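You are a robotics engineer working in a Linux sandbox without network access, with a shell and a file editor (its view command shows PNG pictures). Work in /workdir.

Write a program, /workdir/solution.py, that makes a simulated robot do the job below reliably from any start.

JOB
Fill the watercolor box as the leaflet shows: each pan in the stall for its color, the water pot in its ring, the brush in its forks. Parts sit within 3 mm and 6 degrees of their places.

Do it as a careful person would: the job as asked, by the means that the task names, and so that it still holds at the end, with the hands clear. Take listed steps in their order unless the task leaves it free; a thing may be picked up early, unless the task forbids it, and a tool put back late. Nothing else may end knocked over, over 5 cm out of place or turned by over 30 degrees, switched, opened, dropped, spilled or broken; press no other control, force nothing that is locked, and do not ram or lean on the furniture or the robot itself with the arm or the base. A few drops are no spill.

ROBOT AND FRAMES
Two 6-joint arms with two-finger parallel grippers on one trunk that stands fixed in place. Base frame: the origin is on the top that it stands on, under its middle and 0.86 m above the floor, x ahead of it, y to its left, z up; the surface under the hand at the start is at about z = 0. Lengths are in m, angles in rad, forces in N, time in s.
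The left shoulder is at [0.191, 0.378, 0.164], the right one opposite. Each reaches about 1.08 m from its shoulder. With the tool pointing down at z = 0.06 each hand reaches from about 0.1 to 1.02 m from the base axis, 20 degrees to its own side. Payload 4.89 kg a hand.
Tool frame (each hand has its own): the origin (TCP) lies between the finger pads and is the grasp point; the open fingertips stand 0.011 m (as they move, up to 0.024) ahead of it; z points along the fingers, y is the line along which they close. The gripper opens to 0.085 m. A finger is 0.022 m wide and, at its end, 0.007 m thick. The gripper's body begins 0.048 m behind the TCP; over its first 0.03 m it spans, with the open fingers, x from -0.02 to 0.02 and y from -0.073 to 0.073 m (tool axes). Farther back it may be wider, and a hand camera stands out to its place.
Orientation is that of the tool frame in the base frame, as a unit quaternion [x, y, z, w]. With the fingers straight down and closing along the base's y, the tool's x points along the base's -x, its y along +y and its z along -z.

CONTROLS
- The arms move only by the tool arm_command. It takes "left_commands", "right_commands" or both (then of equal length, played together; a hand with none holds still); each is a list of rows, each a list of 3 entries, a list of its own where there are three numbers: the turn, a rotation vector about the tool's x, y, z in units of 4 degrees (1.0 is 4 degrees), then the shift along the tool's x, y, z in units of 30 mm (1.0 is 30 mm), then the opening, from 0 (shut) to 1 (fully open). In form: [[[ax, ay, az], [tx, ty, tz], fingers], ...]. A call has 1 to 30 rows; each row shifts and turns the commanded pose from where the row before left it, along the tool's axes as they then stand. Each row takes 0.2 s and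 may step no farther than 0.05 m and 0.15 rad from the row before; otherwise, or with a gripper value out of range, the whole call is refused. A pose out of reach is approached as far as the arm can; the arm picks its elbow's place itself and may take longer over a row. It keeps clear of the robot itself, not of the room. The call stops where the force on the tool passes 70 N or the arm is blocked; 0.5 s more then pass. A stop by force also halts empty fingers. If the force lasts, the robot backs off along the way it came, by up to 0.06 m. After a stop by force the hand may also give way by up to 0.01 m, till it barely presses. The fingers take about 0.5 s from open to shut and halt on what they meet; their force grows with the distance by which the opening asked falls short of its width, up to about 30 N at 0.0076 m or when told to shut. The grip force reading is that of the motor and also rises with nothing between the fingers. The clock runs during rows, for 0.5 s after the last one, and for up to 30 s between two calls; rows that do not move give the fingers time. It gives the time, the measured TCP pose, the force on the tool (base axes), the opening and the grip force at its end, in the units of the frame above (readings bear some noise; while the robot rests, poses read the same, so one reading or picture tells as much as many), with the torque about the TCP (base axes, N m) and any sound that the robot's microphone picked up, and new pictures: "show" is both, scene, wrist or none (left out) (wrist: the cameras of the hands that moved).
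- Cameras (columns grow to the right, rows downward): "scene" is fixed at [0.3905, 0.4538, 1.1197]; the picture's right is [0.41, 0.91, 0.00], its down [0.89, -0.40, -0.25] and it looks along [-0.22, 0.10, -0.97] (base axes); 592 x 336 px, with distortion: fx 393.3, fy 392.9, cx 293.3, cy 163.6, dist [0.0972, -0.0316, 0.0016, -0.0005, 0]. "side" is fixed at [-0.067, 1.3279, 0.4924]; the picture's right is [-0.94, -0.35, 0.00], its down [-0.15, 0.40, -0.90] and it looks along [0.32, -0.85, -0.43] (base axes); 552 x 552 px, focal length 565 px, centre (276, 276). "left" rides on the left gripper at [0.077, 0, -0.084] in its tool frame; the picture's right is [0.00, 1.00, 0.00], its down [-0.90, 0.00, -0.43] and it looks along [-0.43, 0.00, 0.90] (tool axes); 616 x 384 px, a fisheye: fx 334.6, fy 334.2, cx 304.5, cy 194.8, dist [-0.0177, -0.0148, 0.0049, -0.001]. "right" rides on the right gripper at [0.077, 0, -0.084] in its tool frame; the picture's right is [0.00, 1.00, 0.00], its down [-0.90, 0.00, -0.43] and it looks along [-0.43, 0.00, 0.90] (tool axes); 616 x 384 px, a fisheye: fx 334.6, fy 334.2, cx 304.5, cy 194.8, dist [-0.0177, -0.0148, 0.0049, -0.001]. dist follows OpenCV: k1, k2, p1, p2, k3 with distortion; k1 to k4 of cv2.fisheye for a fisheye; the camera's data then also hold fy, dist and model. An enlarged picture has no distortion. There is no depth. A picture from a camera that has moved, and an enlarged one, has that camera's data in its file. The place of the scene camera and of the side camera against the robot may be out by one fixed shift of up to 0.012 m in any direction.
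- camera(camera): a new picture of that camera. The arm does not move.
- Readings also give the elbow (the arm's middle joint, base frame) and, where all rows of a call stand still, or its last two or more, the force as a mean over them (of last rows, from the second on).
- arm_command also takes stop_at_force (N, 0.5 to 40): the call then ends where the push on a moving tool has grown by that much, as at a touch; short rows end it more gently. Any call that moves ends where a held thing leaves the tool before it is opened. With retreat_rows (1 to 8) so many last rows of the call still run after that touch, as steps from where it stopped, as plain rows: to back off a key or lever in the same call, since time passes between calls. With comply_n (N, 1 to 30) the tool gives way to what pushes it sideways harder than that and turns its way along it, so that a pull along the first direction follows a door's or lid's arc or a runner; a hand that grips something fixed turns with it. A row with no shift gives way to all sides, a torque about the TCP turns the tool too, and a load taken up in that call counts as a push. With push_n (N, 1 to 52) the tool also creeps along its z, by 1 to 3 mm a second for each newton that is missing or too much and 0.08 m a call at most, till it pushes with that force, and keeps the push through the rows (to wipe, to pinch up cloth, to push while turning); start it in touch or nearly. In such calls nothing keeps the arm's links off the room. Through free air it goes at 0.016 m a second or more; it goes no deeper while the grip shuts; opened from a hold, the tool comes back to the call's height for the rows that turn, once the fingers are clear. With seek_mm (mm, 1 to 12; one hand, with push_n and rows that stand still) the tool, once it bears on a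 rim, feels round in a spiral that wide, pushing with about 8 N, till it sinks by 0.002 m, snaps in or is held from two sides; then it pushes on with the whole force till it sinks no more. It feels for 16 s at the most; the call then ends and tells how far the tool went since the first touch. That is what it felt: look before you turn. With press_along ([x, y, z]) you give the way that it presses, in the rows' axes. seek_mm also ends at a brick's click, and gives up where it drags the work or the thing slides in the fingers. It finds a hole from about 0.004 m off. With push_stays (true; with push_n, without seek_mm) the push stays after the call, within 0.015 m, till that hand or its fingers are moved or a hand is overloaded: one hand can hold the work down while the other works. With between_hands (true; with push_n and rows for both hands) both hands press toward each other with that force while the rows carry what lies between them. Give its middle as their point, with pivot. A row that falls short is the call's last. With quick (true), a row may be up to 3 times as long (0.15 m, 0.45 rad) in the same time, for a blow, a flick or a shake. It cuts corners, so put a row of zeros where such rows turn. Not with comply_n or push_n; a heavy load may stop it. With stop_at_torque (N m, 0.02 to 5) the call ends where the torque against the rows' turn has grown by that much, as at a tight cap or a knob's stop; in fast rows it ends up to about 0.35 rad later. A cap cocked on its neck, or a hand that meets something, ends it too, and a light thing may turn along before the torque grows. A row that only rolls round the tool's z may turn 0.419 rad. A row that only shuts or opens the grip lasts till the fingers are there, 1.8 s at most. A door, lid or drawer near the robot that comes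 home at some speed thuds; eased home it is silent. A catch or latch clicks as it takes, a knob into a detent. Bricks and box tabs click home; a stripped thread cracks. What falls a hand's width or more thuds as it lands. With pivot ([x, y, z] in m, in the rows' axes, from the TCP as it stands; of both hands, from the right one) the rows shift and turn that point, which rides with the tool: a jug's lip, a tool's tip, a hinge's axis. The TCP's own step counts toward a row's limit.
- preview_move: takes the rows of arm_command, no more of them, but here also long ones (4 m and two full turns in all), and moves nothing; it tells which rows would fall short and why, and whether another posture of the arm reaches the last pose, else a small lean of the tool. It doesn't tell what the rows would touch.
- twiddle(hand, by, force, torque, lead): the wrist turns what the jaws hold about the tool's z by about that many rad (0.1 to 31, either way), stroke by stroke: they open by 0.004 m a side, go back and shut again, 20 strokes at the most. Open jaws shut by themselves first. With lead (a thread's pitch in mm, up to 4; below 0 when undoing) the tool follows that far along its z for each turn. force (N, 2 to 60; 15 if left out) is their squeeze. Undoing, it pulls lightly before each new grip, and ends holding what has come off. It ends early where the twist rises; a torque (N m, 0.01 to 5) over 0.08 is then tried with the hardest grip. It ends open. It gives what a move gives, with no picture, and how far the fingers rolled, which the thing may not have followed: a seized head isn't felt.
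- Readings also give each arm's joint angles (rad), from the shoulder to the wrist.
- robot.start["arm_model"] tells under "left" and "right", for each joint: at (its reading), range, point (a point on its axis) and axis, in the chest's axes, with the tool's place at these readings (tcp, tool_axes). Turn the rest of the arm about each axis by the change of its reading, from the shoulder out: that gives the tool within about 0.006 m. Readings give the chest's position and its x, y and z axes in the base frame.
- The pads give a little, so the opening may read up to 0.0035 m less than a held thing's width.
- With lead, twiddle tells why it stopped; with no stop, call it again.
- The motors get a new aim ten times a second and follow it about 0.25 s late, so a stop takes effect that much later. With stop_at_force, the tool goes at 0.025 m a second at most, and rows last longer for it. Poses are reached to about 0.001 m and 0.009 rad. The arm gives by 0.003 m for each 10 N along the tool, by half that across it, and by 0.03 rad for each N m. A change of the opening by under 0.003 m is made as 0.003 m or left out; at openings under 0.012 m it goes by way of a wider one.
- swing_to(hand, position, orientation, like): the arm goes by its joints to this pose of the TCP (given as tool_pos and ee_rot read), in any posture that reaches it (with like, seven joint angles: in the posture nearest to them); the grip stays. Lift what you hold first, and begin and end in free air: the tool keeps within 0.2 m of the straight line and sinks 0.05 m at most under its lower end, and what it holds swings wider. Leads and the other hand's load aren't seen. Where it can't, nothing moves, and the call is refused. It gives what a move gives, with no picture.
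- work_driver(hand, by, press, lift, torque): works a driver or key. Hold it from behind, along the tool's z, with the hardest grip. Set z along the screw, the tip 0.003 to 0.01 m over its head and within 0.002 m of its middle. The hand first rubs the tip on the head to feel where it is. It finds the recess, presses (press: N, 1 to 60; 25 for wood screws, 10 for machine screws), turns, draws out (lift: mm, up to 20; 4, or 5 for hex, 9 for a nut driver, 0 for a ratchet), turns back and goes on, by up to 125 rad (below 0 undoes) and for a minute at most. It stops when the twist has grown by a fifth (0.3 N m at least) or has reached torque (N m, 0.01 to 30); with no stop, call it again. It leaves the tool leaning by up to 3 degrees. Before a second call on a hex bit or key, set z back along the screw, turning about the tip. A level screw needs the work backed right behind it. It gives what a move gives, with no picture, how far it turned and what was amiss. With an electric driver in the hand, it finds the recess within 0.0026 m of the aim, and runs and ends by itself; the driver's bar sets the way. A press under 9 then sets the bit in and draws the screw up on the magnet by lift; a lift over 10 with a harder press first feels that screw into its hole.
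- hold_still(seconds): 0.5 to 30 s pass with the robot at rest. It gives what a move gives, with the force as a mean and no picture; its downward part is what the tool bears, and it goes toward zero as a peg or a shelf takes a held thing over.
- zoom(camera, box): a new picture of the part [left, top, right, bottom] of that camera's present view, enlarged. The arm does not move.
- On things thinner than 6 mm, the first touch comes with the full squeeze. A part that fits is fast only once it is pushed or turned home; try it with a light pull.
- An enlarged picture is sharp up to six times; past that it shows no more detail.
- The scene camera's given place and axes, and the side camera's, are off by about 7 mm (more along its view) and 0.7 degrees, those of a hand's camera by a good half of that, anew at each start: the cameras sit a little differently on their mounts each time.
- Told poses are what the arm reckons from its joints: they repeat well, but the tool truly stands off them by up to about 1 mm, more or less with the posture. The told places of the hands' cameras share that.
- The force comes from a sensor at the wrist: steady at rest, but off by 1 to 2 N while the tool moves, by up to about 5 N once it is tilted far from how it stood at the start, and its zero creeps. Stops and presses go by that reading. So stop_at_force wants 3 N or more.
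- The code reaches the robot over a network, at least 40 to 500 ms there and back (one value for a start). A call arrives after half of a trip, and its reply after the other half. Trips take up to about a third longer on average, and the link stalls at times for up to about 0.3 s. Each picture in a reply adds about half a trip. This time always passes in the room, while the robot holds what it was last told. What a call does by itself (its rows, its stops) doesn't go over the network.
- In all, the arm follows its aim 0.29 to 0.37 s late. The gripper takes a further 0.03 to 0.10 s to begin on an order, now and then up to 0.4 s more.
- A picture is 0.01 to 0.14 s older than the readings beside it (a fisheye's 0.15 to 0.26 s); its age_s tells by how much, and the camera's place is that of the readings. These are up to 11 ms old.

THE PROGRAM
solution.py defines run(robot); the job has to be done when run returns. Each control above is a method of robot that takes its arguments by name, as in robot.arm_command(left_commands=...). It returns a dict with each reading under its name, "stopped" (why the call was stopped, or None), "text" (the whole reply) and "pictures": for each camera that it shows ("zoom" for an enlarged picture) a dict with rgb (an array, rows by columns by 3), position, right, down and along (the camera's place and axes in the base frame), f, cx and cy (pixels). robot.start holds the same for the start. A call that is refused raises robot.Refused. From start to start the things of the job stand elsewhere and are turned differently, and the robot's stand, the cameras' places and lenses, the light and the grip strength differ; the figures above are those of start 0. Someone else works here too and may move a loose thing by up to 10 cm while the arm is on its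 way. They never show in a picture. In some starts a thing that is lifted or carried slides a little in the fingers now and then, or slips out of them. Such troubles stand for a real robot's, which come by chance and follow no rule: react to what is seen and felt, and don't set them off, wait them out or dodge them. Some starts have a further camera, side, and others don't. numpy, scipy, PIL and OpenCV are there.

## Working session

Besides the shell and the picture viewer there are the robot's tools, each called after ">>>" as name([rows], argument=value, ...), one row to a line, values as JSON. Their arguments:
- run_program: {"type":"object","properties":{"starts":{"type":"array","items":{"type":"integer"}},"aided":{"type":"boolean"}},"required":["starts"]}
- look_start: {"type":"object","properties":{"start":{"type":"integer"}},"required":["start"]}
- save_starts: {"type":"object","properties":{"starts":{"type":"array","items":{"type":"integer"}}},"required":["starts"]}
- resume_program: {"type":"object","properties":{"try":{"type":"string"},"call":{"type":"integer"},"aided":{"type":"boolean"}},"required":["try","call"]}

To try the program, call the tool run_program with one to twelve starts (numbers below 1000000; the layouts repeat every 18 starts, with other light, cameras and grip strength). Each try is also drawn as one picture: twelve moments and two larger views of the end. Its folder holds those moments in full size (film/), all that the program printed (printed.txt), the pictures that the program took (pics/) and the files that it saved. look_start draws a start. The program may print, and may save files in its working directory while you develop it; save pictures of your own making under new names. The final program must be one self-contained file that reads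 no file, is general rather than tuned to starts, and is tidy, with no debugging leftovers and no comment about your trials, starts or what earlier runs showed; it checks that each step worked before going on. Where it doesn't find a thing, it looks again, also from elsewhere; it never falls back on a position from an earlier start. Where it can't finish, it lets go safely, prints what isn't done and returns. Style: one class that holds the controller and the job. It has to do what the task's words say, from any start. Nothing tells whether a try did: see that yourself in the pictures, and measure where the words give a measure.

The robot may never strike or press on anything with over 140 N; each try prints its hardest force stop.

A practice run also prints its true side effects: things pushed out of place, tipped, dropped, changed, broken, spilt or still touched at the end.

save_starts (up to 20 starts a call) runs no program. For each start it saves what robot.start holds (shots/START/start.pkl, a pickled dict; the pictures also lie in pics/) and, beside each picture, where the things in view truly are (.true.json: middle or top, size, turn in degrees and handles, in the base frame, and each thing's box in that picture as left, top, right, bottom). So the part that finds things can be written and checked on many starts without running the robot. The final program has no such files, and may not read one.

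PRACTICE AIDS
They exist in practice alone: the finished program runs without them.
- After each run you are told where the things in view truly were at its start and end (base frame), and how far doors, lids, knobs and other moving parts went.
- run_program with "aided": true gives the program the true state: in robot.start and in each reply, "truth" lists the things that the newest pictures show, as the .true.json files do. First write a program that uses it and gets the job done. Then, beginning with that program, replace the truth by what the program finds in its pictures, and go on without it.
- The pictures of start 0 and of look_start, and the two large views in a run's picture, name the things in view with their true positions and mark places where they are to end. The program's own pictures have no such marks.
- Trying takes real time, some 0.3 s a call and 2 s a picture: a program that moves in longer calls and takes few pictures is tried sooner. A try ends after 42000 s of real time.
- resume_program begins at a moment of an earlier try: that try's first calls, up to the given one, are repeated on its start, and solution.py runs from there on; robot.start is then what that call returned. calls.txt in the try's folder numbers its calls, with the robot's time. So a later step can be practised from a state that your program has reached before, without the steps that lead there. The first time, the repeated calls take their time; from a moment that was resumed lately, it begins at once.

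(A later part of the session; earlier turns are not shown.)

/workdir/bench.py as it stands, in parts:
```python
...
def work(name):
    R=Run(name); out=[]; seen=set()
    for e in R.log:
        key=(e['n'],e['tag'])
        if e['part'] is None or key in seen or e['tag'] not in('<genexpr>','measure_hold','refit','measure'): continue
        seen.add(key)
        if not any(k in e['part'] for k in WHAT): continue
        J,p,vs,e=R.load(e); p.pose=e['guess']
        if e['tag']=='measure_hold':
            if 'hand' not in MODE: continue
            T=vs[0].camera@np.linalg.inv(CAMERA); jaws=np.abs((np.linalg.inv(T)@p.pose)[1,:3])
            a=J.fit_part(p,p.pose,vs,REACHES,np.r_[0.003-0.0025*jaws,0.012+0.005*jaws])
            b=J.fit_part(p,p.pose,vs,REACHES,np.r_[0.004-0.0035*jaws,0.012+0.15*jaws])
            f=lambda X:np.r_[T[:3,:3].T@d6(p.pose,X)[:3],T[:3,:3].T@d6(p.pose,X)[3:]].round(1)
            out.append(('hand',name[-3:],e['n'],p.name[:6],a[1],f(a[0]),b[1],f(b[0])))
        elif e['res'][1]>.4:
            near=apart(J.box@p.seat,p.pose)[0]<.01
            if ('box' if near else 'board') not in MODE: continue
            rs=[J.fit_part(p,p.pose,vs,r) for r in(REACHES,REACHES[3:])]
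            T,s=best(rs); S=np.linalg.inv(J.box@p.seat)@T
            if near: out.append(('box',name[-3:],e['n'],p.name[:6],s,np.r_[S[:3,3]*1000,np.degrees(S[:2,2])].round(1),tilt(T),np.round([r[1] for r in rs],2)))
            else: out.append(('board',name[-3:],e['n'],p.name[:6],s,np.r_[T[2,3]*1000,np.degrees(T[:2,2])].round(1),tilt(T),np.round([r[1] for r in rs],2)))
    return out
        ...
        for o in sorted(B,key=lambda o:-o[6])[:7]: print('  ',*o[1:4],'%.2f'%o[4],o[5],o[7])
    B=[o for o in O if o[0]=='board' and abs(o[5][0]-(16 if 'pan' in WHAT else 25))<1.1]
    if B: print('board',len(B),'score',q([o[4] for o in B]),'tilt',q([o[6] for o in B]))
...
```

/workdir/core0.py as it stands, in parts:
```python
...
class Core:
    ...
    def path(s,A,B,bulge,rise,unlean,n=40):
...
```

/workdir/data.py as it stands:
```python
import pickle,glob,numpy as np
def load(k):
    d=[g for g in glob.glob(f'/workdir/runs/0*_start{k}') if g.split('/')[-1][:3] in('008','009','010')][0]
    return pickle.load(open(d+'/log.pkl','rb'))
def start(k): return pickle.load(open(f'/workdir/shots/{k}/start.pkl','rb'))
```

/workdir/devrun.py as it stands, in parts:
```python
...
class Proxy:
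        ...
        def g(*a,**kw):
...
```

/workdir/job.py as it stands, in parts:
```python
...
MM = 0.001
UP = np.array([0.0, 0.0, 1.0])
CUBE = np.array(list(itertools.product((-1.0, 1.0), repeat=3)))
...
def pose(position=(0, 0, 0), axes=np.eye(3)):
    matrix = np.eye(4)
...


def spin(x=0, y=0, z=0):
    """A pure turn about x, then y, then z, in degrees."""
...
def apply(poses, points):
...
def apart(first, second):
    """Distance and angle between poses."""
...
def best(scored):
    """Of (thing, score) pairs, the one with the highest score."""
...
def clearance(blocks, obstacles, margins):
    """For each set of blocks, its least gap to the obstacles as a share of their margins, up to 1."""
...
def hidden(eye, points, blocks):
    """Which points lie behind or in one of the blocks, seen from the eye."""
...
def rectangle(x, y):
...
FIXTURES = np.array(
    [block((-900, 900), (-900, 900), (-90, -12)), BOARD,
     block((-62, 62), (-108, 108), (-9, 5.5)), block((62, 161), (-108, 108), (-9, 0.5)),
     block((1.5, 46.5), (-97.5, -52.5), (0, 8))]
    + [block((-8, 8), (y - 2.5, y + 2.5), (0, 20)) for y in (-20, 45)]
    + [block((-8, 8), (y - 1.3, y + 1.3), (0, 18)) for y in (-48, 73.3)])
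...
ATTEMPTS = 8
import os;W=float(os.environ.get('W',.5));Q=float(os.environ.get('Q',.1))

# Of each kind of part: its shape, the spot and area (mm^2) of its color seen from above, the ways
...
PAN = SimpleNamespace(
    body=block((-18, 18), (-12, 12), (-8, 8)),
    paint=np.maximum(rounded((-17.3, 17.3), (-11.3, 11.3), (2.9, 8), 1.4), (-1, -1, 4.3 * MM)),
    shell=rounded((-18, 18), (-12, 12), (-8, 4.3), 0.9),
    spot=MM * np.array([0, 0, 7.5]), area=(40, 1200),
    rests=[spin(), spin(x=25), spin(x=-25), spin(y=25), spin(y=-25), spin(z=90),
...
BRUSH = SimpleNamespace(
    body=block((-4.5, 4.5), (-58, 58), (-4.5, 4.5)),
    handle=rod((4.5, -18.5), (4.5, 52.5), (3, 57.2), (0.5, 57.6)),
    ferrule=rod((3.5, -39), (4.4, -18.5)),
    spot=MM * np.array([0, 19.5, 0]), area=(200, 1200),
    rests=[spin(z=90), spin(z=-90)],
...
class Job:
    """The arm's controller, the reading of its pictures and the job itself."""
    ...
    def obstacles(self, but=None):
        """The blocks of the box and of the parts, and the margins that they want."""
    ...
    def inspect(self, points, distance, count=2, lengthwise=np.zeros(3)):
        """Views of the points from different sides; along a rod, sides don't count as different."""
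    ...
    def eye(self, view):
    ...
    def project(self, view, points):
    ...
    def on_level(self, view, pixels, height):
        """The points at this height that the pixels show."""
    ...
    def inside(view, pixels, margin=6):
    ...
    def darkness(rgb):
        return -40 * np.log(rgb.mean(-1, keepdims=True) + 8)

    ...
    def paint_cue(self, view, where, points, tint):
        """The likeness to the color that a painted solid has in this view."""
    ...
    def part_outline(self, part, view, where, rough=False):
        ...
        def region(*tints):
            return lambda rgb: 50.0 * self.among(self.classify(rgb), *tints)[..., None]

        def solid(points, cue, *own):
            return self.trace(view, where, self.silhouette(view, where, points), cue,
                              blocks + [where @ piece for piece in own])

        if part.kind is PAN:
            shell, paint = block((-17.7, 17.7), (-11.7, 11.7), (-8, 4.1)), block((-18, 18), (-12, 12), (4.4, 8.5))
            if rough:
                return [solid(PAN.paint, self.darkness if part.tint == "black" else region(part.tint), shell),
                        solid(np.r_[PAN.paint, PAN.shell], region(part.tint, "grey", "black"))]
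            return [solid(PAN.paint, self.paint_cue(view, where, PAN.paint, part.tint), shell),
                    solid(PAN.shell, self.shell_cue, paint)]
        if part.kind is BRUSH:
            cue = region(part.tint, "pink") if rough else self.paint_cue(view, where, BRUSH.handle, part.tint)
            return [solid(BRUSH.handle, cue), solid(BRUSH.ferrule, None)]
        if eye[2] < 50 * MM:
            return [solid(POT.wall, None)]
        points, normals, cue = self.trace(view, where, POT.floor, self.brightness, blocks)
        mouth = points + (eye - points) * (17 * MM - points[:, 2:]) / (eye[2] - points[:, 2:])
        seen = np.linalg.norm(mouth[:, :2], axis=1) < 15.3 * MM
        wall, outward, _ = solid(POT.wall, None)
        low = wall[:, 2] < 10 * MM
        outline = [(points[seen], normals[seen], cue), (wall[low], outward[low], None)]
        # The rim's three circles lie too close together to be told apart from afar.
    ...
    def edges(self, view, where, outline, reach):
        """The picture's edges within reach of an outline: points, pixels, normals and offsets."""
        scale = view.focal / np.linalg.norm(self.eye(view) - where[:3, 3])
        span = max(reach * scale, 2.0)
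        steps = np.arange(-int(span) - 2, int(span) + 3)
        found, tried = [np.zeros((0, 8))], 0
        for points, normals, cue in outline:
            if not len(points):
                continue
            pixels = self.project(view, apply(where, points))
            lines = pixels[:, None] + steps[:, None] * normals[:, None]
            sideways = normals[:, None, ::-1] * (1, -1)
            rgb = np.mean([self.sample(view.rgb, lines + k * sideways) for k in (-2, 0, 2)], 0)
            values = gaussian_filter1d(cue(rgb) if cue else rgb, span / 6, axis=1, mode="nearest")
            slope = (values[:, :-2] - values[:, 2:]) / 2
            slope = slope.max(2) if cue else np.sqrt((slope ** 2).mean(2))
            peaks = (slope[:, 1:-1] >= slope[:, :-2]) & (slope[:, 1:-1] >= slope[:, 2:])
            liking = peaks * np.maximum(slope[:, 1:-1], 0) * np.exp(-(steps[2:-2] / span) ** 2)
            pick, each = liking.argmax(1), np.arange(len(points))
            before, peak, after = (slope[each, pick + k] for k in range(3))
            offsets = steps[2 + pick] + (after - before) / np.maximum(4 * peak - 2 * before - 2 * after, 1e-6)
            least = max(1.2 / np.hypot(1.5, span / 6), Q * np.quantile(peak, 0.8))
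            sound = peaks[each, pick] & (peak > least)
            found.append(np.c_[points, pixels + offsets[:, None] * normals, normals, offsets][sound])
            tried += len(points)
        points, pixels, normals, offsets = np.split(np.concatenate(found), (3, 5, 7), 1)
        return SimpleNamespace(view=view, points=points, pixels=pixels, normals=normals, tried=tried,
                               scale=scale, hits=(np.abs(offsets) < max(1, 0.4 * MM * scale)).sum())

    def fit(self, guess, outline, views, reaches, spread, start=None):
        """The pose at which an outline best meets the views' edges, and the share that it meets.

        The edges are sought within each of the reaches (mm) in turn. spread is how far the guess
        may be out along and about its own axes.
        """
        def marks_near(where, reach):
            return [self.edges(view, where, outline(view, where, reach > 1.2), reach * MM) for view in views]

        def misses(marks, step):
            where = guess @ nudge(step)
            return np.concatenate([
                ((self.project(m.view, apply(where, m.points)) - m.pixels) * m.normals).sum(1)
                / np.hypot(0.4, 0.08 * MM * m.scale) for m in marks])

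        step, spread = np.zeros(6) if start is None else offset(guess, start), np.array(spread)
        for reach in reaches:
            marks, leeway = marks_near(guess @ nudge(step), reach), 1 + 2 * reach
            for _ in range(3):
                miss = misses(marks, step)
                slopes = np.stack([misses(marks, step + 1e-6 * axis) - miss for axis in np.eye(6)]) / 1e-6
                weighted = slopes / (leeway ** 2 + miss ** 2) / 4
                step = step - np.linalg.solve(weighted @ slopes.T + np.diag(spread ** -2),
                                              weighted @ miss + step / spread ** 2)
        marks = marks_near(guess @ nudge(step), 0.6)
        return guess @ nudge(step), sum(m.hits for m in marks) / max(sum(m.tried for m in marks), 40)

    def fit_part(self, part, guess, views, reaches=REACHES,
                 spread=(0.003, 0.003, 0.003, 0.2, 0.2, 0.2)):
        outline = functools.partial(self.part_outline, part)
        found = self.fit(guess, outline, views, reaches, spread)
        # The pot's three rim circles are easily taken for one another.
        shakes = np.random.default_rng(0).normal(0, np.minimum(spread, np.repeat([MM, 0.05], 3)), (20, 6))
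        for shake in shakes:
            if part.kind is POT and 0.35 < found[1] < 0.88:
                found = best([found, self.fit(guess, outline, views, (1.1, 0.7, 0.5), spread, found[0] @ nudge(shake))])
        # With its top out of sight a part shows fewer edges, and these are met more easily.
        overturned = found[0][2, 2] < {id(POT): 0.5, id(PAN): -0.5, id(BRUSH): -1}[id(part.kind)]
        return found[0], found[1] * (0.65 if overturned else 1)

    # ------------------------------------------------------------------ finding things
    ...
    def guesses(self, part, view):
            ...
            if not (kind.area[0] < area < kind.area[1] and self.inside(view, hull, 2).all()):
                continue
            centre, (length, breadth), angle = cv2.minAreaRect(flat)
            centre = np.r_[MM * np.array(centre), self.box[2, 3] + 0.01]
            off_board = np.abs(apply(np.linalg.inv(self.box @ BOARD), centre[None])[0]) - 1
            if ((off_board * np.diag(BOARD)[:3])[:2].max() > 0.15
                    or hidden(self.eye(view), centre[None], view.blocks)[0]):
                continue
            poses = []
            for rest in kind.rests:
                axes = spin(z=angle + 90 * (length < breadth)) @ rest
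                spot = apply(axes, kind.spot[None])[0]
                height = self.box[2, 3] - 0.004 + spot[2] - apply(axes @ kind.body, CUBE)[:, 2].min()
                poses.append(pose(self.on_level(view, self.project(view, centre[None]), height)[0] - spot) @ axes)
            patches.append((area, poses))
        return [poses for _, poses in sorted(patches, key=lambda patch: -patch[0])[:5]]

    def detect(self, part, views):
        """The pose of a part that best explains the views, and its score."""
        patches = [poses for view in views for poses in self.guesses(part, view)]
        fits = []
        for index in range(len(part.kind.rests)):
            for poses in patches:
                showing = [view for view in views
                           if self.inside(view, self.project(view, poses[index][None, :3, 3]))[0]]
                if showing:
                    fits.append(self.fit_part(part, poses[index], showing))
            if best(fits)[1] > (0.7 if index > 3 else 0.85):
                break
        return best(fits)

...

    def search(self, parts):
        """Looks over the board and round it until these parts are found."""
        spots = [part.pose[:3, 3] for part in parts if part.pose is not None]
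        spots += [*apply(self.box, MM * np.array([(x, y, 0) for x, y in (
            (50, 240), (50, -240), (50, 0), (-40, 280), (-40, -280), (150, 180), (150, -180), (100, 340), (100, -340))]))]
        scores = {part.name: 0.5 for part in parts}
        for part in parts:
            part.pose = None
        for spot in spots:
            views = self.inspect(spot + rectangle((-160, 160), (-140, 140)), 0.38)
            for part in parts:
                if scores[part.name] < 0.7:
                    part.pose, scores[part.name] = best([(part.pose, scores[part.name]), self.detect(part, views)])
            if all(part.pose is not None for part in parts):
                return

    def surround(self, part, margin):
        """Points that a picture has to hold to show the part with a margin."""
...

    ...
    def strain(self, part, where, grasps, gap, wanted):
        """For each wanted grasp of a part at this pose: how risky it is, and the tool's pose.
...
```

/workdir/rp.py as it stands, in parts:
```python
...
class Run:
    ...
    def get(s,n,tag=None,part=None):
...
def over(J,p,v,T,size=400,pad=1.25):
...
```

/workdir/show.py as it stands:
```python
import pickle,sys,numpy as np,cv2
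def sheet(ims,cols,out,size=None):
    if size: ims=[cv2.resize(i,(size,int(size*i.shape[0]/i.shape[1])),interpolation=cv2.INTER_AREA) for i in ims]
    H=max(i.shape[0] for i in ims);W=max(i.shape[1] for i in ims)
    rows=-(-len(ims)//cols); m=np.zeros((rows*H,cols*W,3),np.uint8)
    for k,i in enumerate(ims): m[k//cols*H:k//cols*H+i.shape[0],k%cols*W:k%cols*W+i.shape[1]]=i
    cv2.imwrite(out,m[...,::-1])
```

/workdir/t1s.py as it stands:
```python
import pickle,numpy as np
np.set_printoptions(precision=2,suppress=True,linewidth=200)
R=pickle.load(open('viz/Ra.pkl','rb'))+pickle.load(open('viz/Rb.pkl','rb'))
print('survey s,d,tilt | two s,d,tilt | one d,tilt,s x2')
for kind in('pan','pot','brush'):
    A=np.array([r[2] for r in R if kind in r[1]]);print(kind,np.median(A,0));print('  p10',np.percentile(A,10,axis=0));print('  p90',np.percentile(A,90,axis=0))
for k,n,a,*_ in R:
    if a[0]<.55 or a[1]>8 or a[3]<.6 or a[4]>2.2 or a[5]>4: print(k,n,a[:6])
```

View /workdir/viz/a.png

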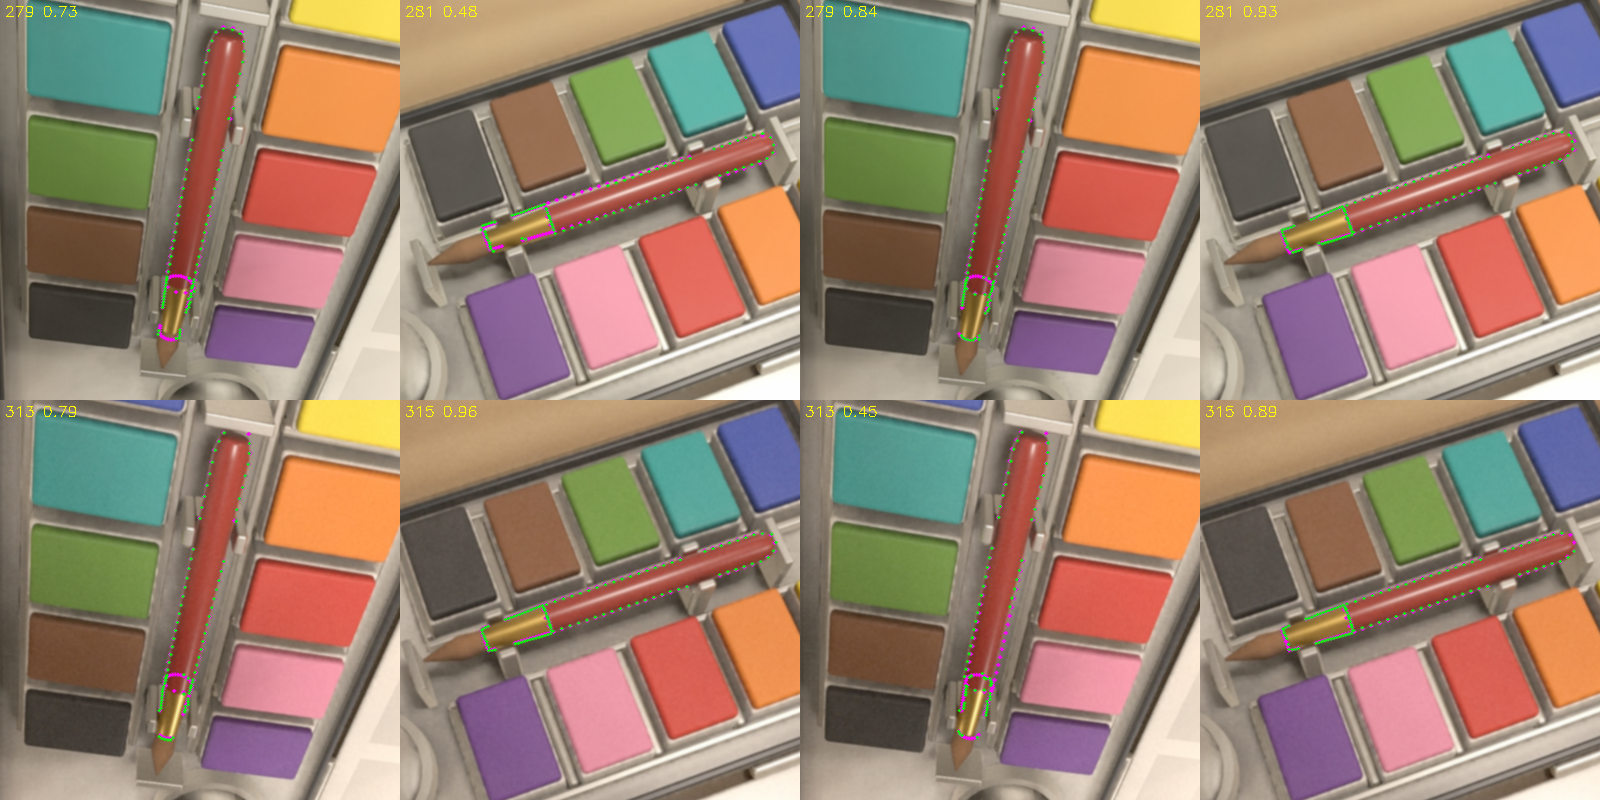

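```bash
cd /workdir && export OMP_NUM_THREADS=1 OPENBLAS_NUM_THREADS=1; sed -i "s/np.degrees(S\[:2,2\])\].round(1),tilt(T),/np.degrees(S[::2,1] if 'brush' in WHAT else S[:2,2])].round(1),np.degrees(np.arccos(S[1,1])) if 'brush' in WHAT else tilt(T),/; s/(16 if 'pan' in WHAT else 25)/{'pan':16,'pot':25,'brush':13}[WHAT[0]]/" bench.py; f() { awk '/^   [0-9]/{if(++n>'$1')next} !/^   [0-9]/{n=0} 1'; }; Q=0.06 python bench.py box,hand,board brush | f 3; python - <<'E'
s=open('job.py').read()
def rep(a,b):
    global s
    assert s.count(a)==1,(s.count(a),a)
    s=s.replace(a,b)
rep('''            cue = region(part.tint, "pink") if rough else self.paint_cue(view, where, BRUSH.handle, part.tint)
            return [solid(BRUSH.handle, cue), solid(BRUSH.ferrule, None)]
''','''            if rough:
                return [solid(BRUSH.handle, region(part.tint, "pink"))]
            return [solid(BRUSH.handle, self.paint_cue(view, where, BRUSH.handle, part.tint)),
                    solid(BRUSH.ferrule, None)]
''')
open('job.py','w').write(s)
E
Q=0.06 python bench.py box,hand,board brush | f 3; Q=0.06 python bench.py box,hand,board pot | f 7;  Q=0 python bench.py box,hand,board pot | f 4
```

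```text
box 12 score [0.55 0.55 0.62 0.86 0.88 0.89] tilt [0.29 0.41 1.41 2.69 3.22 3.45] z [-1.3  -1.14  0.95  1.79  2.47  2.8 ]
   115 312 brush 0.58 [-0.4  1.2  2.8 -0.  -3.4] [0.58 0.5 ]
   103 327 brush 0.56 [ 0.5  0.3  1.7 -0.4 -2.7] [0.54 0.56]
   109 279 brush 0.55 [-0.   1.1  1.1 -0.1 -2.1] [0.55 0.53]
board 11 score [0.85 0.86 0.88 0.9  0.91 0.91] tilt [ 0.76  1.2   5.25  8.87 12.87 14.58]
hand 12 score [0.59 0.59 0.72 0.8  0.81 0.81] gain [-0.04 -0.03  0.    0.03  0.04  0.04] rot [0.1  0.16 0.6  1.3  2.1  2.5 ]
   x [-2.   -1.78 -1.1  -0.82 -0.73 -0.7 ] z [0.4  0.51 1.5  1.89 1.9  1.9 ]
   109 270 brush 0.59 [-1.4 -0.3  1.9] 0.59 [-1.3 -0.3  0.6  0.1  2.5  1.1]
   101 282 brush 0.59 [-1.6 -0.2  1.6] 0.57 [-1.6 -0.2  1.3  0.   1.3  0.4]
   110 393 brush 0.69 [-0.8  0.5  1.6] 0.65 [-1.8  0.5  2.2  0.1  1.3  1.2]
box 12 score [0.75 0.76 0.8  0.89 0.89 0.9 ] tilt [0.59 0.59 1.05 1.23 1.25 1.26] z [-1.4  -1.34 -0.65  0.1   0.1   0.1 ]
   113 329 brush 0.79 [-0.1  0.3 -0.4  0.3  1.2] [0.79 0.73]
   100 281 brush 0.89 [-0.1 -0.5 -0.5  0.2  1.2] [0.89 0.88]
   101 291 brush 0.76 [0.1 0.3 0.1 0.5 1.1] [0.76 0.4 ]
board 12 score [0.22 0.56 0.87 0.91 0.91 0.91] tilt [ 1.31  1.38  3.24  4.65 11.73 15.19]
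hand 12 score [0.68 0.68 0.78 0.82 0.84 0.85] gain [-0.06 -0.05  0.    0.09  0.11  0.11] rot [0.   0.   0.6  0.89 2.11 2.7 ]
   x [-2.1  -1.77 -0.9   0.05  0.1   0.1 ] z [0.4  0.4  1.5  2.34 2.4  2.4 ]
   101 282 brush 0.78 [-0.4  0.2  1.6] 0.72 [ 0.2  0.2  1.4 -0.   2.7 -0.3]
   109 270 brush 0.82 [-0.8  0.2  0.8] 0.79 [-1.7  0.2  1.3  0.   0.9  0.1]
   105 365 brush 0.78 [ 0.1 -0.4  0.4] 0.78 [-0.2 -0.4  0.7  0.  -0.8  0.2]
box 15 score [0.69 0.75 0.93 0.95 0.95 0.96] tilt [0.22 0.27 0.65 3.6  5.28 6.  ] z [-0.1   0.04  0.9   2.96  3.4   3.4 ]
   115 274 water  0.93 [0.5 0.1 2.3 4.8 3.6] [0.93 0.93]
   105 336 water  0.77 [1.2 1.1 3.4 3.5 2.4] [0.51 0.77]
   110 364 water  0.69 [ 0.5  2.9  3.4 -2.2 -1.3] [0.69 0.66]
   102 260 water  0.88 [-0.6  0.4  1.1 -0.3 -1.5] [0.87 0.88]
   113 308 water  0.89 [ 0.1 -0.   0.9 -1.  -0.9] [0.89 0.88]
   106 294 water  0.93 [-0.3  0.1  0.8 -0.9  0.3] [0.62 0.93]
   112 340 water  0.93 [-1.  -0.1  1.2 -0.2 -0.7] [0.93 0.93]
board 6 score [0.81 0.82 0.89 0.93 0.94 0.94] tilt [0.04 0.06 0.19 0.39 0.4  0.4 ]
hand 15 score [0.67 0.8  0.88 0.92 0.92 0.93] gain [-0.29 -0.28 -0.08  0.    0.12  0.21] rot [0.   0.07 1.4  4.26 6.36 7.7 ]
   x [-2.   -1.02  0.2   1.16  2.19  2.9 ] z [-2.4  -1.42 -0.3   0.36  0.4   0.4 ]
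   102 251 water  0.87 [1.2 0.8 0.3] 0.62 [ 0.6 -0.5 -3.7  4.6 -7.7  1.6]
   105 344 water  0.90 [-0.1 -0.3  0.4] 0.61 [-0.4  0.3  1.1 -3.5  4.5 -0.9]
   101 261 water  0.88 [-0.1  0.3  0.1] 0.66 [ 3.3 -1.3 -2.6  5.1  3.9  1.9]
   103 297 water  0.89 [-0.4 -0.6 -0.3] 0.64 [ 1.7 -0.7 -2.9  0.6 -3.5  0.2]
   109 249 water  0.88 [-0.6 -0.4 -0.7] 0.64 [ 2.7  0.5 -3.9 -5.8  3.4 -1.6]
   100 251 water  0.86 [ 0.2  0.3 -1. ] 0.78 [-1.  -0.6 -0.6  3.7 -2.8  1.4]
   105 327 water  0.92 [ 0.5 -0.6 -0.9] 0.64 [ 2.5 -0.6 -3.1 -2.1 -2.3 -0.8]
box 15 score [0.56 0.71 0.95 0.97 0.98 0.98] tilt [ 0.2   0.24  0.59  7.33 10.28 11.75] z [-0.1   0.04  0.9   2.06  3.75  4.8 ]
   105 336 water  0.56 [ 0.8  3.   4.8  9.6 -6.6] [0.55 0.56]
   110 364 water  0.77 [ 0.5  0.8  1.7 -4.2  7.1] [0.77 0.67]
   115 274 water  0.96 [0.4 0.2 2.3 5.  3.2] [0.96 0.96]
   102 260 water  0.87 [-0.8  0.7  1.3  0.4 -2.4] [0.87 0.87]
board 6 score [0.82 0.83 0.89 0.94 0.95 0.95] tilt [0.05 0.07 0.27 0.83 1.01 1.09]
hand 15 score [0.69 0.82 0.89 0.92 0.93 0.94] gain [-0.35 -0.31 -0.    0.    0.11  0.19] rot [0.   0.   0.5  5.42 6.83 7.8 ]
   x [-2.   -0.95  0.2   1.16  2.19  2.9 ] z [-2.4  -1.42 -0.3   0.4   0.4   0.4 ]
   102 251 water  0.88 [1.2 0.8 0.2] 0.65 [ 0.5 -0.6 -3.8  4.8 -7.8  1.7]
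   105 344 water  0.90 [-0.1 -0.3  0.4] 0.55 [ 0.4 -0.2  0.4 -1.7  5.5 -0.5]
   109 249 water  0.88 [-0.5 -0.5 -0.7] 0.67 [ 3.3 -0.5 -4.4 -2.3  5.3 -0.6]
   101 261 water  0.88 [-0.   0.4  0.1] 0.66 [ 4.  -0.9 -3.2  3.1  4.5  1.2]
```

```bash
cd /workdir && cat t1.sh; cat t1.py; cat dev.py | head -40
```

```text
export OMP_NUM_THREADS=1 OPENBLAS_NUM_THREADS=1
python t1.py a 0 1 2 3 4 5 6 7 8 2>&1 | tail -5 & python t1.py b 9 10 11 12 13 14 15 16 17 2>&1 | tail -5; wait; python t1s.py
from dev import *
import sys
cal=pickle.load(open('cal.pkl','rb'));R=[]
def err(J,T,t,kind):
    d=(T[:3,3]-(J.box[:3,3]-[.23065,.52,.012])-t['centre'])*1000
    return np.linalg.norm(d),abs(np.degrees(np.arccos(abs(T[2,2])))-t['tilt'])*(kind is not BRUSH)
for k in map(int,sys.argv[2:]):
    log,tr=load(k);J=Job(SimpleNamespace(start=start(k)));J.box,J.camera_fix,J.cast=cal[k]
    S=[mk(J,e) for e in log if e['tag']=='szoom']
    tr=[t for t in tr if t['name'] in('paint pan','water pot','pocket brush')]
    for p in J.parts:
        p.pose,s=J.detect(p,S)
        if p.pose is None: print(k,p.name,'none');continue
        t=min(tr,key=lambda t:np.linalg.norm(p.pose[:3,3]-t['centre']))
        V=[mk(J,e) for e in log if e['tag']=='part' and e['thing']['centre']==t['centre']]
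        T2,s2=J.fit_part(p,p.pose,V);one=[J.fit_part(p,p.pose,[v]) for v in V];ax=1 if p.kind is BRUSH else 2
        o=[(np.linalg.norm(T[:3,3]-T2[:3,3])*1000,np.degrees(np.arccos(min(1,T[:3,ax]@T2[:3,ax]))),x) for T,x in one]
        R.append((k,p.name,np.r_[s,err(J,p.pose,t,p.kind),s2,err(J,T2,t,p.kind),np.ravel(o)],p.pose,T2))
pickle.dump(R,open(f'viz/R{sys.argv[1]}.pkl','wb'))
import importlib,job,time
from job import *
from data import *
from show import sheet
np.set_printoptions(precision=2,suppress=True,linewidth=200)
def mk(J,e,w=0.085):
    J.state=dict(left_tool_pos=e['tool'][:3,3],left_ee_rot=Rotation.from_matrix(e['tool'][:3,:3]).as_quat(),left_opening=e.get('w',w))
    return J.view(e['pic'])
def draw(J,v,where,outline,im=None,k=1):
    if im is None: im=cv2.resize(v.rgb,None,fx=k,fy=k).clip(0,255).astype('uint8')
    m=J.edges(v,where,outline,0.6*MM)
    for p,n,c in outline:
        for u in J.project(v,apply(where,p)): cv2.circle(im,tuple(np.int32(((u+.5)*k-.5)*16)),20,(255,0,255),-1,cv2.LINE_AA,4)
    for u in m.pixels: cv2.circle(im,tuple(np.int32(((u+.5)*k-.5)*16)),16,(0,255,0),-1,cv2.LINE_AA,4)
    return im
def setup(k):
    log,tr=load(k);J=Job(SimpleNamespace(start=start(k)))
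    S=[mk(J,e) for e in log if e['tag']=='szoom'];C=[mk(J,e) for e in log if e['tag']=='calib']
    r=[J.spot_box(v) for v in S];B,s=max(r,key=lambda x:x[1])
    J.box=pose(B[:3,3])@spin(z=np.degrees(np.arctan2(B[1,0],B[0,0])))
    r2=[J.spot_box(v) for v in C];r+=r2
    J.calibrate([(v,x[0]) for v,x in zip(S+C,r) if x[1]>.6]);s2=0
    g=apply(J.box,np.array([[[x,y,0] for x in(.07,.08,.15)for y in np.linspace(-.1,.1,20)]]))
    px=np.concatenate([J.sample(v.rgb,J.project(v,g))[0][J.inside(v,J.project(v,g))[0]] for v in S+C])
    J.cast=np.median(J.chroma(px[px.max(1)<240]),0)
    print(k,np.array([x[1] for x in r]),J.box[:3,3]*1000,Rotation.from_matrix(J.box[:3,:3]).as_rotvec()*1000,round(s2,2),J.camera_fix[:3,3]*1000,J.cast)
    return J,log,tr,S
if __name__=='__main__':
    out={}
    for k in range(18):
        J,log,tr,S=setup(k);out[k]=(J.box,J.camera_fix,J.cast)
    pickle.dump(out,open('cal.pkl','wb'))
```

```bash
cd /workdir && export OMP_NUM_THREADS=1 OPENBLAS_NUM_THREADS=1; cat > m1.py <<'E'
from dev import *
from multiprocessing import Pool
J=Job(SimpleNamespace(start=start(0)));J.box=pose((.23065,.52,.012))
p=J.parts[0]
def cell(a):
    x,y=a; z=.016 if .16<x<.40 and .21<y<.83 else .008; n=0
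    for yaw in range(0,180,30):
        p.pose=pose((x,y,z))@spin(z=yaw); g=PAN.grasps
        r=J.strain(p,p.pose,g,6*MM,(np.arange(len(g.poor))%3==0))[0]+g.poor
        n+=np.isfinite(r.min())
    return n
xs=np.arange(.06,.30,.02); ys=np.r_[np.arange(.14,.41,.02),np.arange(.64,.72,.02)]
R=np.reshape(Pool(2).map(cell,[(x,y) for x in xs for y in ys]),(len(xs),-1))
print('    ',' '.join('%2d'%round(y*100) for y in ys))
for x,r in zip(xs,R): print('%.2f'%x,' '.join('%2d'%k for k in r))
E
time python m1.py; grep -m6 -A1 "black" runs/015_start110/dev.txt | cut -c1-140; python - <<'E'
from dev import *
s=start(0); print(s['arm_model']['left']['point'][0],s['arm_model']['right']['point'][0],s['arm_model']['right']['axis'],s['arm_model']['left']['axis'])
E
```

```text
     14 16 18 20 22 24 26 28 30 32 34 36 38 40 64 66 68 70
0.06  6  6  6  6  6  6  6  6  6  4  2  0  0  0  6  6  6  6
0.08  6  6  6  6  6  6  6  6  6  4  0  0  0  0  6  6  6  6
0.10  6  6  6  6  6  6  6  6  6  5  2  0  0  0  6  6  6  6
0.12  6  6  6  6  6  6  6  6  6  6  4  1  0  0  6  6  6  6
0.14  6  6  6  6  6  6  6  6  6  6  3  2  2  0  6  6  6  6
0.16  6  6  6  6  6  6  6  6  6  6  6  6  5  2  6  6  6  6
0.18  6  6  6  6  6  6  6  6  6  6  6  6  6  1  6  6  6  6
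0.20  6  6  6  6  6  6  6  6  6  6  6  6  6  3  6  6  6  6
0.22  6  6  6  6  6  6  6  6  6  6  6  6  6  4  6  6  6  6
0.24  6  6  6  6  6  6  6  6  6  6  6  6  6  5  6  6  6  6
0.26  6  6  6  6  6  6  6  6  6  6  6  6  6  6  6  6  6  6
0.28  6  6  6  6  6  6  6  6  6  6  6  6  6  6  6  6  6  6
[21 43s]   detect black pan [19, 21] 0.72 [229. 583.  13.] up 1.00
[21 43s]   detect teal pan [19, 21] 0.71 [387. 797.  16.] up 1.00
--
[180 357s]   detect black pan [178, 180] 0.71 [255. 562.  14.] up 0.99
[180 357s] MISHAP there is no way to take it
--
[185 366s]   detect black pan [183, 185] 0.49 [263. 598.  18.] up -0.14
[189 378s]   detect black pan [187, 189] 0.65 [266. 505.  18.] up 1.00
[193 391s]   fit <genexpr> [191, 193] 0.55 [264.5 505.3  17.1] [-1.8  0.  -1.2 -1.1  7.4  0.5]
--
[193 391s]   detect black pan [191, 193] 0.57 [260. 542.  17.] up -0.14
[193 391s]   fit level [191, 193] 0.25 [260.1 542.4  17.7] [-0.4  0.1  0.  -0.   0.  -0.2]
--
[198 401s]   detect black pan [196, 198] 0.65 [261. 498.  19.] up -0.12
[198 401s]   fit level [196, 198] 0.38 [260.4 498.4  19.8] [-0.2 -0.1  0.   0.  -0.  -1.3]
[0.06, 0.42, 0.0] [0.06, -0.42, 0.0] [[0.0, 0.0, 1.0], [-0.5668, 0.8239, 0.0], [0.0, 0.0, 0.0], [-0.5668, 0.8239, 0.0], [0.5668, -0.8239, 0.0], [-0.8239, -0.5668, -0.0006], [0.0008, 0.0, -1.0]] [[0.0, 0.0, -1.0], [-0.9523, 0.3051, 0.0], [0.0, 0.0, 0.0], [-0.9523, 0.3051, 0.0], [0.9523, -0.3051, 0.0], [0.3051, 0.9523, -0.0002], [-0.0003, 0.0004, 1.0]]
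real	0m42.667s
user	1m17.742s
sys	0m0.577s
```

```bash
cd /workdir && cat a1.py; grep -n "trunk\|torso\|chest" runs/014_start0/printed.txt | cut -c1-220 | head -8
```

```text
from dev import *
import re,collections
out=pickle.load(open('runs/014_start0/prev.pkl','rb'))
J=Job(SimpleNamespace(start=start(0)))
X=[];Y=[]
for P,t in out:
    m=re.search(r'row (\d+): ([^;]*);',t)
    n=int(m.group(1)) if m else 18
    X+=list(P[max(1,n-3):n]);Y+=['ok']*len(P[max(1,n-3):n])
    if m: X.append(P[n]);Y.append(m.group(2))
X=np.array(X);Y=np.array(Y)
if __name__=='__main__':
    print([t[:330] for P,t in out if 'short' in t][:2])
    lw=J.leeway(X);A=J.posture(X);el=A.body[2][1]
    for y in set(Y): print(y,(Y==y).sum(),(lw[Y==y]>0).sum(),(lw[Y==y]>.005).sum())
    bad=(Y!='ok')&(lw>0)
    print(np.c_[X[bad,:3,3],el[bad],lw[bad]*10,A.roll[bad]][:25])
```

```bash
cd /workdir && python - <<'E'
from rp import *
R=Run('015_start110'); ims=[]
for n in (21,180):
    J,p,vs,e=R.get(n,'detect','black pan'); print(J.white)
    ims+=[over(J,p,v,e['res'][0],380,2.5) for v in vs]
J,p,vs,e=R.get(21,'detect','black pan')
big=[cv2.resize(v.rgb.clip(0,255).astype('uint8'),(760,470)) for v in vs]
cv2.imwrite('viz/a.png',np.vstack([np.hstack(ims),np.hstack(big)])[...,::-1])
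E
```

```text
207.52325
207.52325
```

View /workdir/viz/a.png

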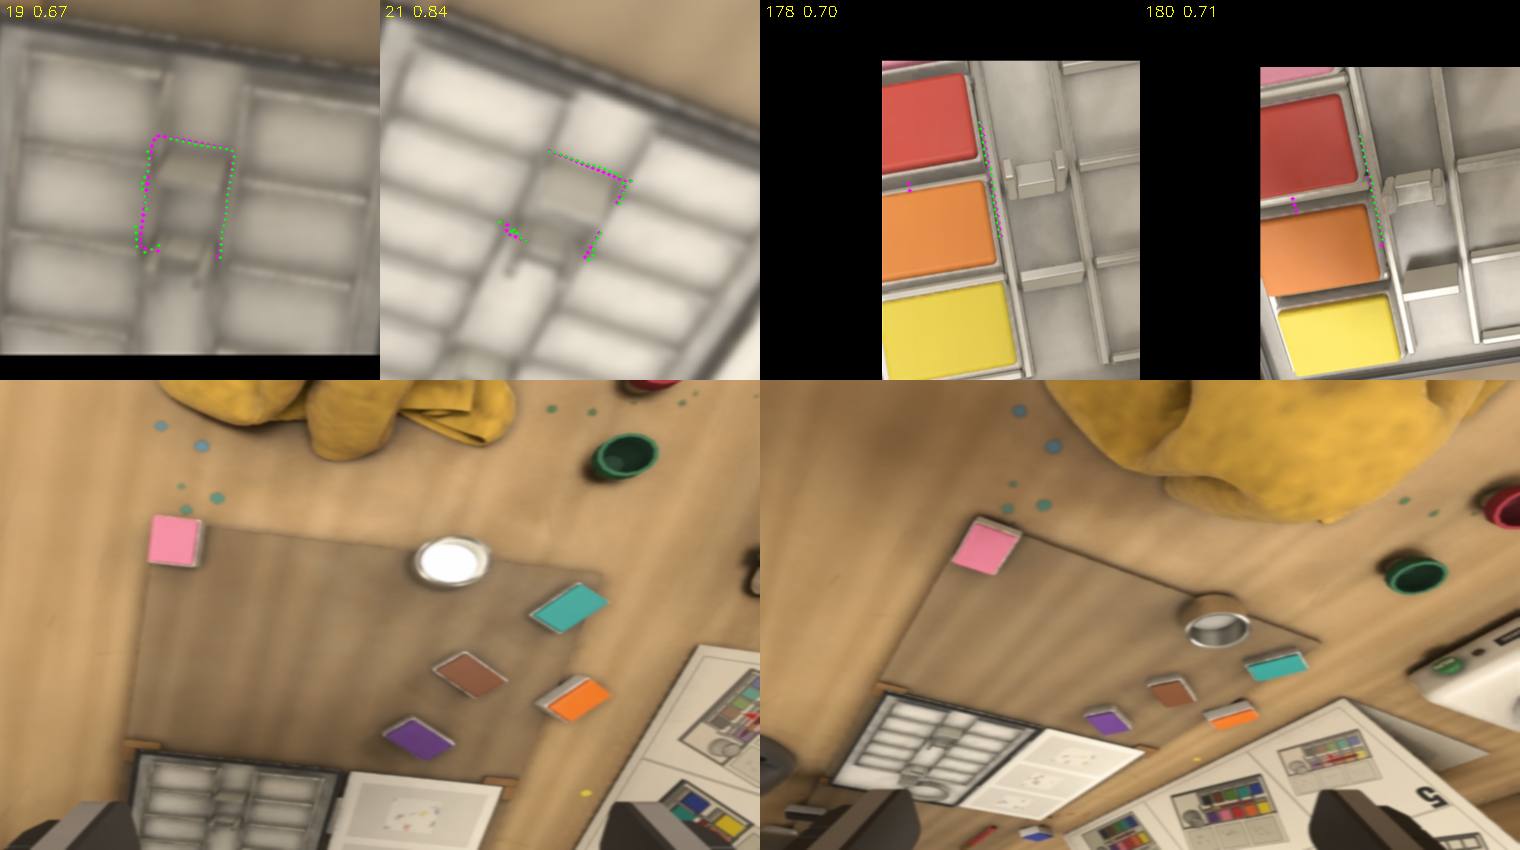

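```bash
cd /workdir && python - <<'E'
s=open('job.py').read()
def rep(a,b):
    global s
    assert s.count(a)==1,(s.count(a),a)
    s=s.replace(a,b)
def swap(name,new,nxt):
    global s
    i=s.index('    def %s(self'%name); j=s.index('    def %s(self'%nxt) if not nxt.startswith('#') else s.index('    '+nxt)
    s=s[:i]+new+'\n'+s[j:]
rep("import os;W=float(os.environ.get('W',.5));Q=float(os.environ.get('Q',.1))\n","")
rep("(W, -W)","(0.5, -0.5)")
rep('''            least = max(1.2 / np.hypot(1.5, span / 6), Q * np.quantile(peak, 0.8))
''','''            least = max(1.2 / np.hypot(1.5, span / 6), 0.05 * np.quantile(peak, 0.8))
''')
rep("return -40 * np.log(rgb.mean","return -12 * np.log(rgb.mean")
rep("max(sum(m.tried for m in marks), 40)","max(sum(m.tried for m in marks), 45 * len(views))")
rep('''        return found[0], found[1] * (0.65 if overturned else 1)
''','''        solids = [*self.box @ FIXTURES[:2]] + [other.pose @ other.kind.body for other in self.parts
                                               if other.done and other is not part]
        sunk = clearance((found[0] @ part.kind.body)[None, None], solids, MM)[0] < -7
        return found[0], found[1] * (0.65 if overturned else 1) * (0.5 if sunk else 1)
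''')
rep('''            poses = []
            for rest in kind.rests:
                axes = spin(z=angle + 90 * (length < breadth)) @ rest
                spot = apply(axes, kind.spot[None])[0]
                height = self.box[2, 3] - 0.004 + spot[2] - apply(axes @ kind.body, CUBE)[:, 2].min()
                poses.append(pose(self.on_level(view, self.project(view, centre[None]), height)[0] - spot) @ axes)
            patches.append((area, poses))
''','''            over_things = hidden(self.eye(view), centre[None] - 0.01 * UP, self.obstacles(part)[0][2:])[0]
            for ground in (-4, 6, 16) if over_things else (-4,):
                poses = []
                for rest in kind.rests:
                    axes = spin(z=angle + 90 * (length < breadth)) @ rest
                    spot = apply(axes, kind.spot[None])[0]
                    height = self.box[2, 3] + MM * ground + spot[2] - apply(axes @ kind.body, CUBE)[:, 2].min()
                    poses.append(pose(self.on_level(view, self.project(view, centre[None]), height)[0] - spot) @ axes)
                patches.append((area, poses))
''')
rep("key=lambda patch: -patch[0])[:5]]","key=lambda patch: -patch[0])[:8]]")
rep('''            if best(fits)[1] > (0.7 if index > 3 else 0.85):
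''','''            if best(fits)[1] > (0.8 if index > 3 else 0.92):
''')
swap('search','''    def search(self, parts):
        """Looks over the board and round it until these parts are found beyond doubt."""
        spots = [part.pose[:3, 3] for part in parts if part.pose is not None]
        spots += [*apply(self.box, MM * np.array([(x, y, 0) for x, y in (
            (50, 240), (50, -240), (50, 0), (-40, 280), (-40, -280), (150, 180), (150, -180), (100, 340), (100, -340))]))]
        scores = {part.name: 0.55 for part in parts}
        for part in parts:
            part.pose = None
        for count, spot in enumerate(spots):
            doubtful = [part for part in parts if scores[part.name] < (0.85 if count < 2 else 0.72)]
            if not doubtful:
                return
            views = self.inspect(spot + rectangle((-160, 160), (-140, 140)), 0.38)
            for part in doubtful:
                part.pose, scores[part.name] = best([(part.pose, scores[part.name]), self.detect(part, views)])
''','surround')
open('job.py','w').write(s)
E
cat > bench2.py <<'E'
"""re-run survey detects; true = near the first good close fit"""
from rp import *
import sys,os
from multiprocessing import Pool
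def work(name):
    R=Run(name); out=[]; truth={}
    for e in R.log:
        if e['tag']=='<genexpr>' and e['res'][1]>.75: truth.setdefault(e['part'],e['res'][0])
    n0=min(e['n'] for e in R.log if e['tag']=='<genexpr>')
    for n in sorted({e['n'] for e in R.log if e['tag']=='detect' and e['n']<n0}):
        J,p,vs,e=R.get(n,'detect'); t=time.time()
        for p in J.parts: p.pose=None
        for p in J.parts:
            T,s=J.detect(p,vs); G=truth.get(p.name)
            d=np.linalg.norm(T[:3,3]-G[:3,3])*1000 if T is not None and G is not None else 999
            vis=G is not None and all(J.inside(v,J.project(v,G[None,:3,3]),30)[0] for v in vs)
            a=np.degrees(apart(G@p.kind.alike,T)[1].min()) if d<15 and p.kind is not BRUSH else np.degrees(np.arccos(T[:3,1]@G[:3,1])) if d<15 else 0
            out.append((name[-3:],n,p.name,round(s,2),round(d,1),round(a),vis,None if T is None else (T[:3,3]*1000).round()))
    return out
if __name__=='__main__':
    names=[os.path.basename(d) for g in sys.argv[1:] for d in sorted(glob.glob('runs/%s*'%g))]
    O=sum(Pool(2).map(work,names),[])
    G=[o for o in O if o[4]<15]; print('true',len(G),np.quantile([o[3] for o in G],[0,.03,.1,.25,.5]))
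    for o in sorted(G,key=lambda o:o[3])[:6]+[o for o in G if o[4]>5 or o[5]>35]: print('  ',*o)
    F=[o for o in O if o[4]>=15]; print('false')
    for o in sorted(F,key=lambda o:-o[3])[:12]: print('  ',*o)
    print('missed',[o[:4] for o in F if o[6]])
E
export OMP_NUM_THREADS=1 OPENBLAS_NUM_THREADS=1; time python bench2.py 015
```

```text
true 139 [0.55 0.62 0.69 0.79 0.88]
   113 21 water pot 0.55 0.8 1 True [311. 808.  27.]
   106 21 water pot 0.57 2.3 6 True [334. 708.  27.]
   103 21 water pot 0.58 0.6 3 True [271. 783.  26.]
   110 21 water pot 0.61 0.8 5 True [316. 821.  27.]
   102 21 water pot 0.62 0.7 2 True [196. 675.  25.]
   100 22 water pot 0.65 0.2 5 True [394. 808.  26.]
   109 26 yellow pan 0.74 6.7 43 True [210. 229.  21.]
false
   105 21 purple pan 0.93 260.9 0 False [414. 702.  11.]
   111 26 pink pan 0.93 85.9 0 False [411. 695.  17.]
   110 21 blue pan 0.9 155.9 0 False [397. 382.  21.]
   105 21 yellow pan 0.88 294.3 0 False [530. 426.  21.]
   111 26 purple pan 0.88 21.8 0 False [410. 695.  17.]
   110 21 black pan 0.8 999 0 False [497. 570.  16.]
   110 21 brush 0.79 228.4 0 False [352. 339.  11.]
   100 26 orange pan 0.77 366.8 0 False [398. 341.  17.]
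   110 21 brown pan 0.76 212.8 0 True [493. 579.  22.]
   110 21 yellow pan 0.75 302.2 0 False [507. 422.  19.]
   106 25 brown pan 0.7 462.0 0 False [525. 414.  22.]
   100 26 yellow pan 0.69 296.8 0 False [398. 341.  15.]
missed [('100', 22, 'yellow pan', np.float64(0.4)), ('110', 21, 'brown pan', np.float64(0.76))]
real	8m21.180s
user	14m48.499s
sys	0m2.289s
```

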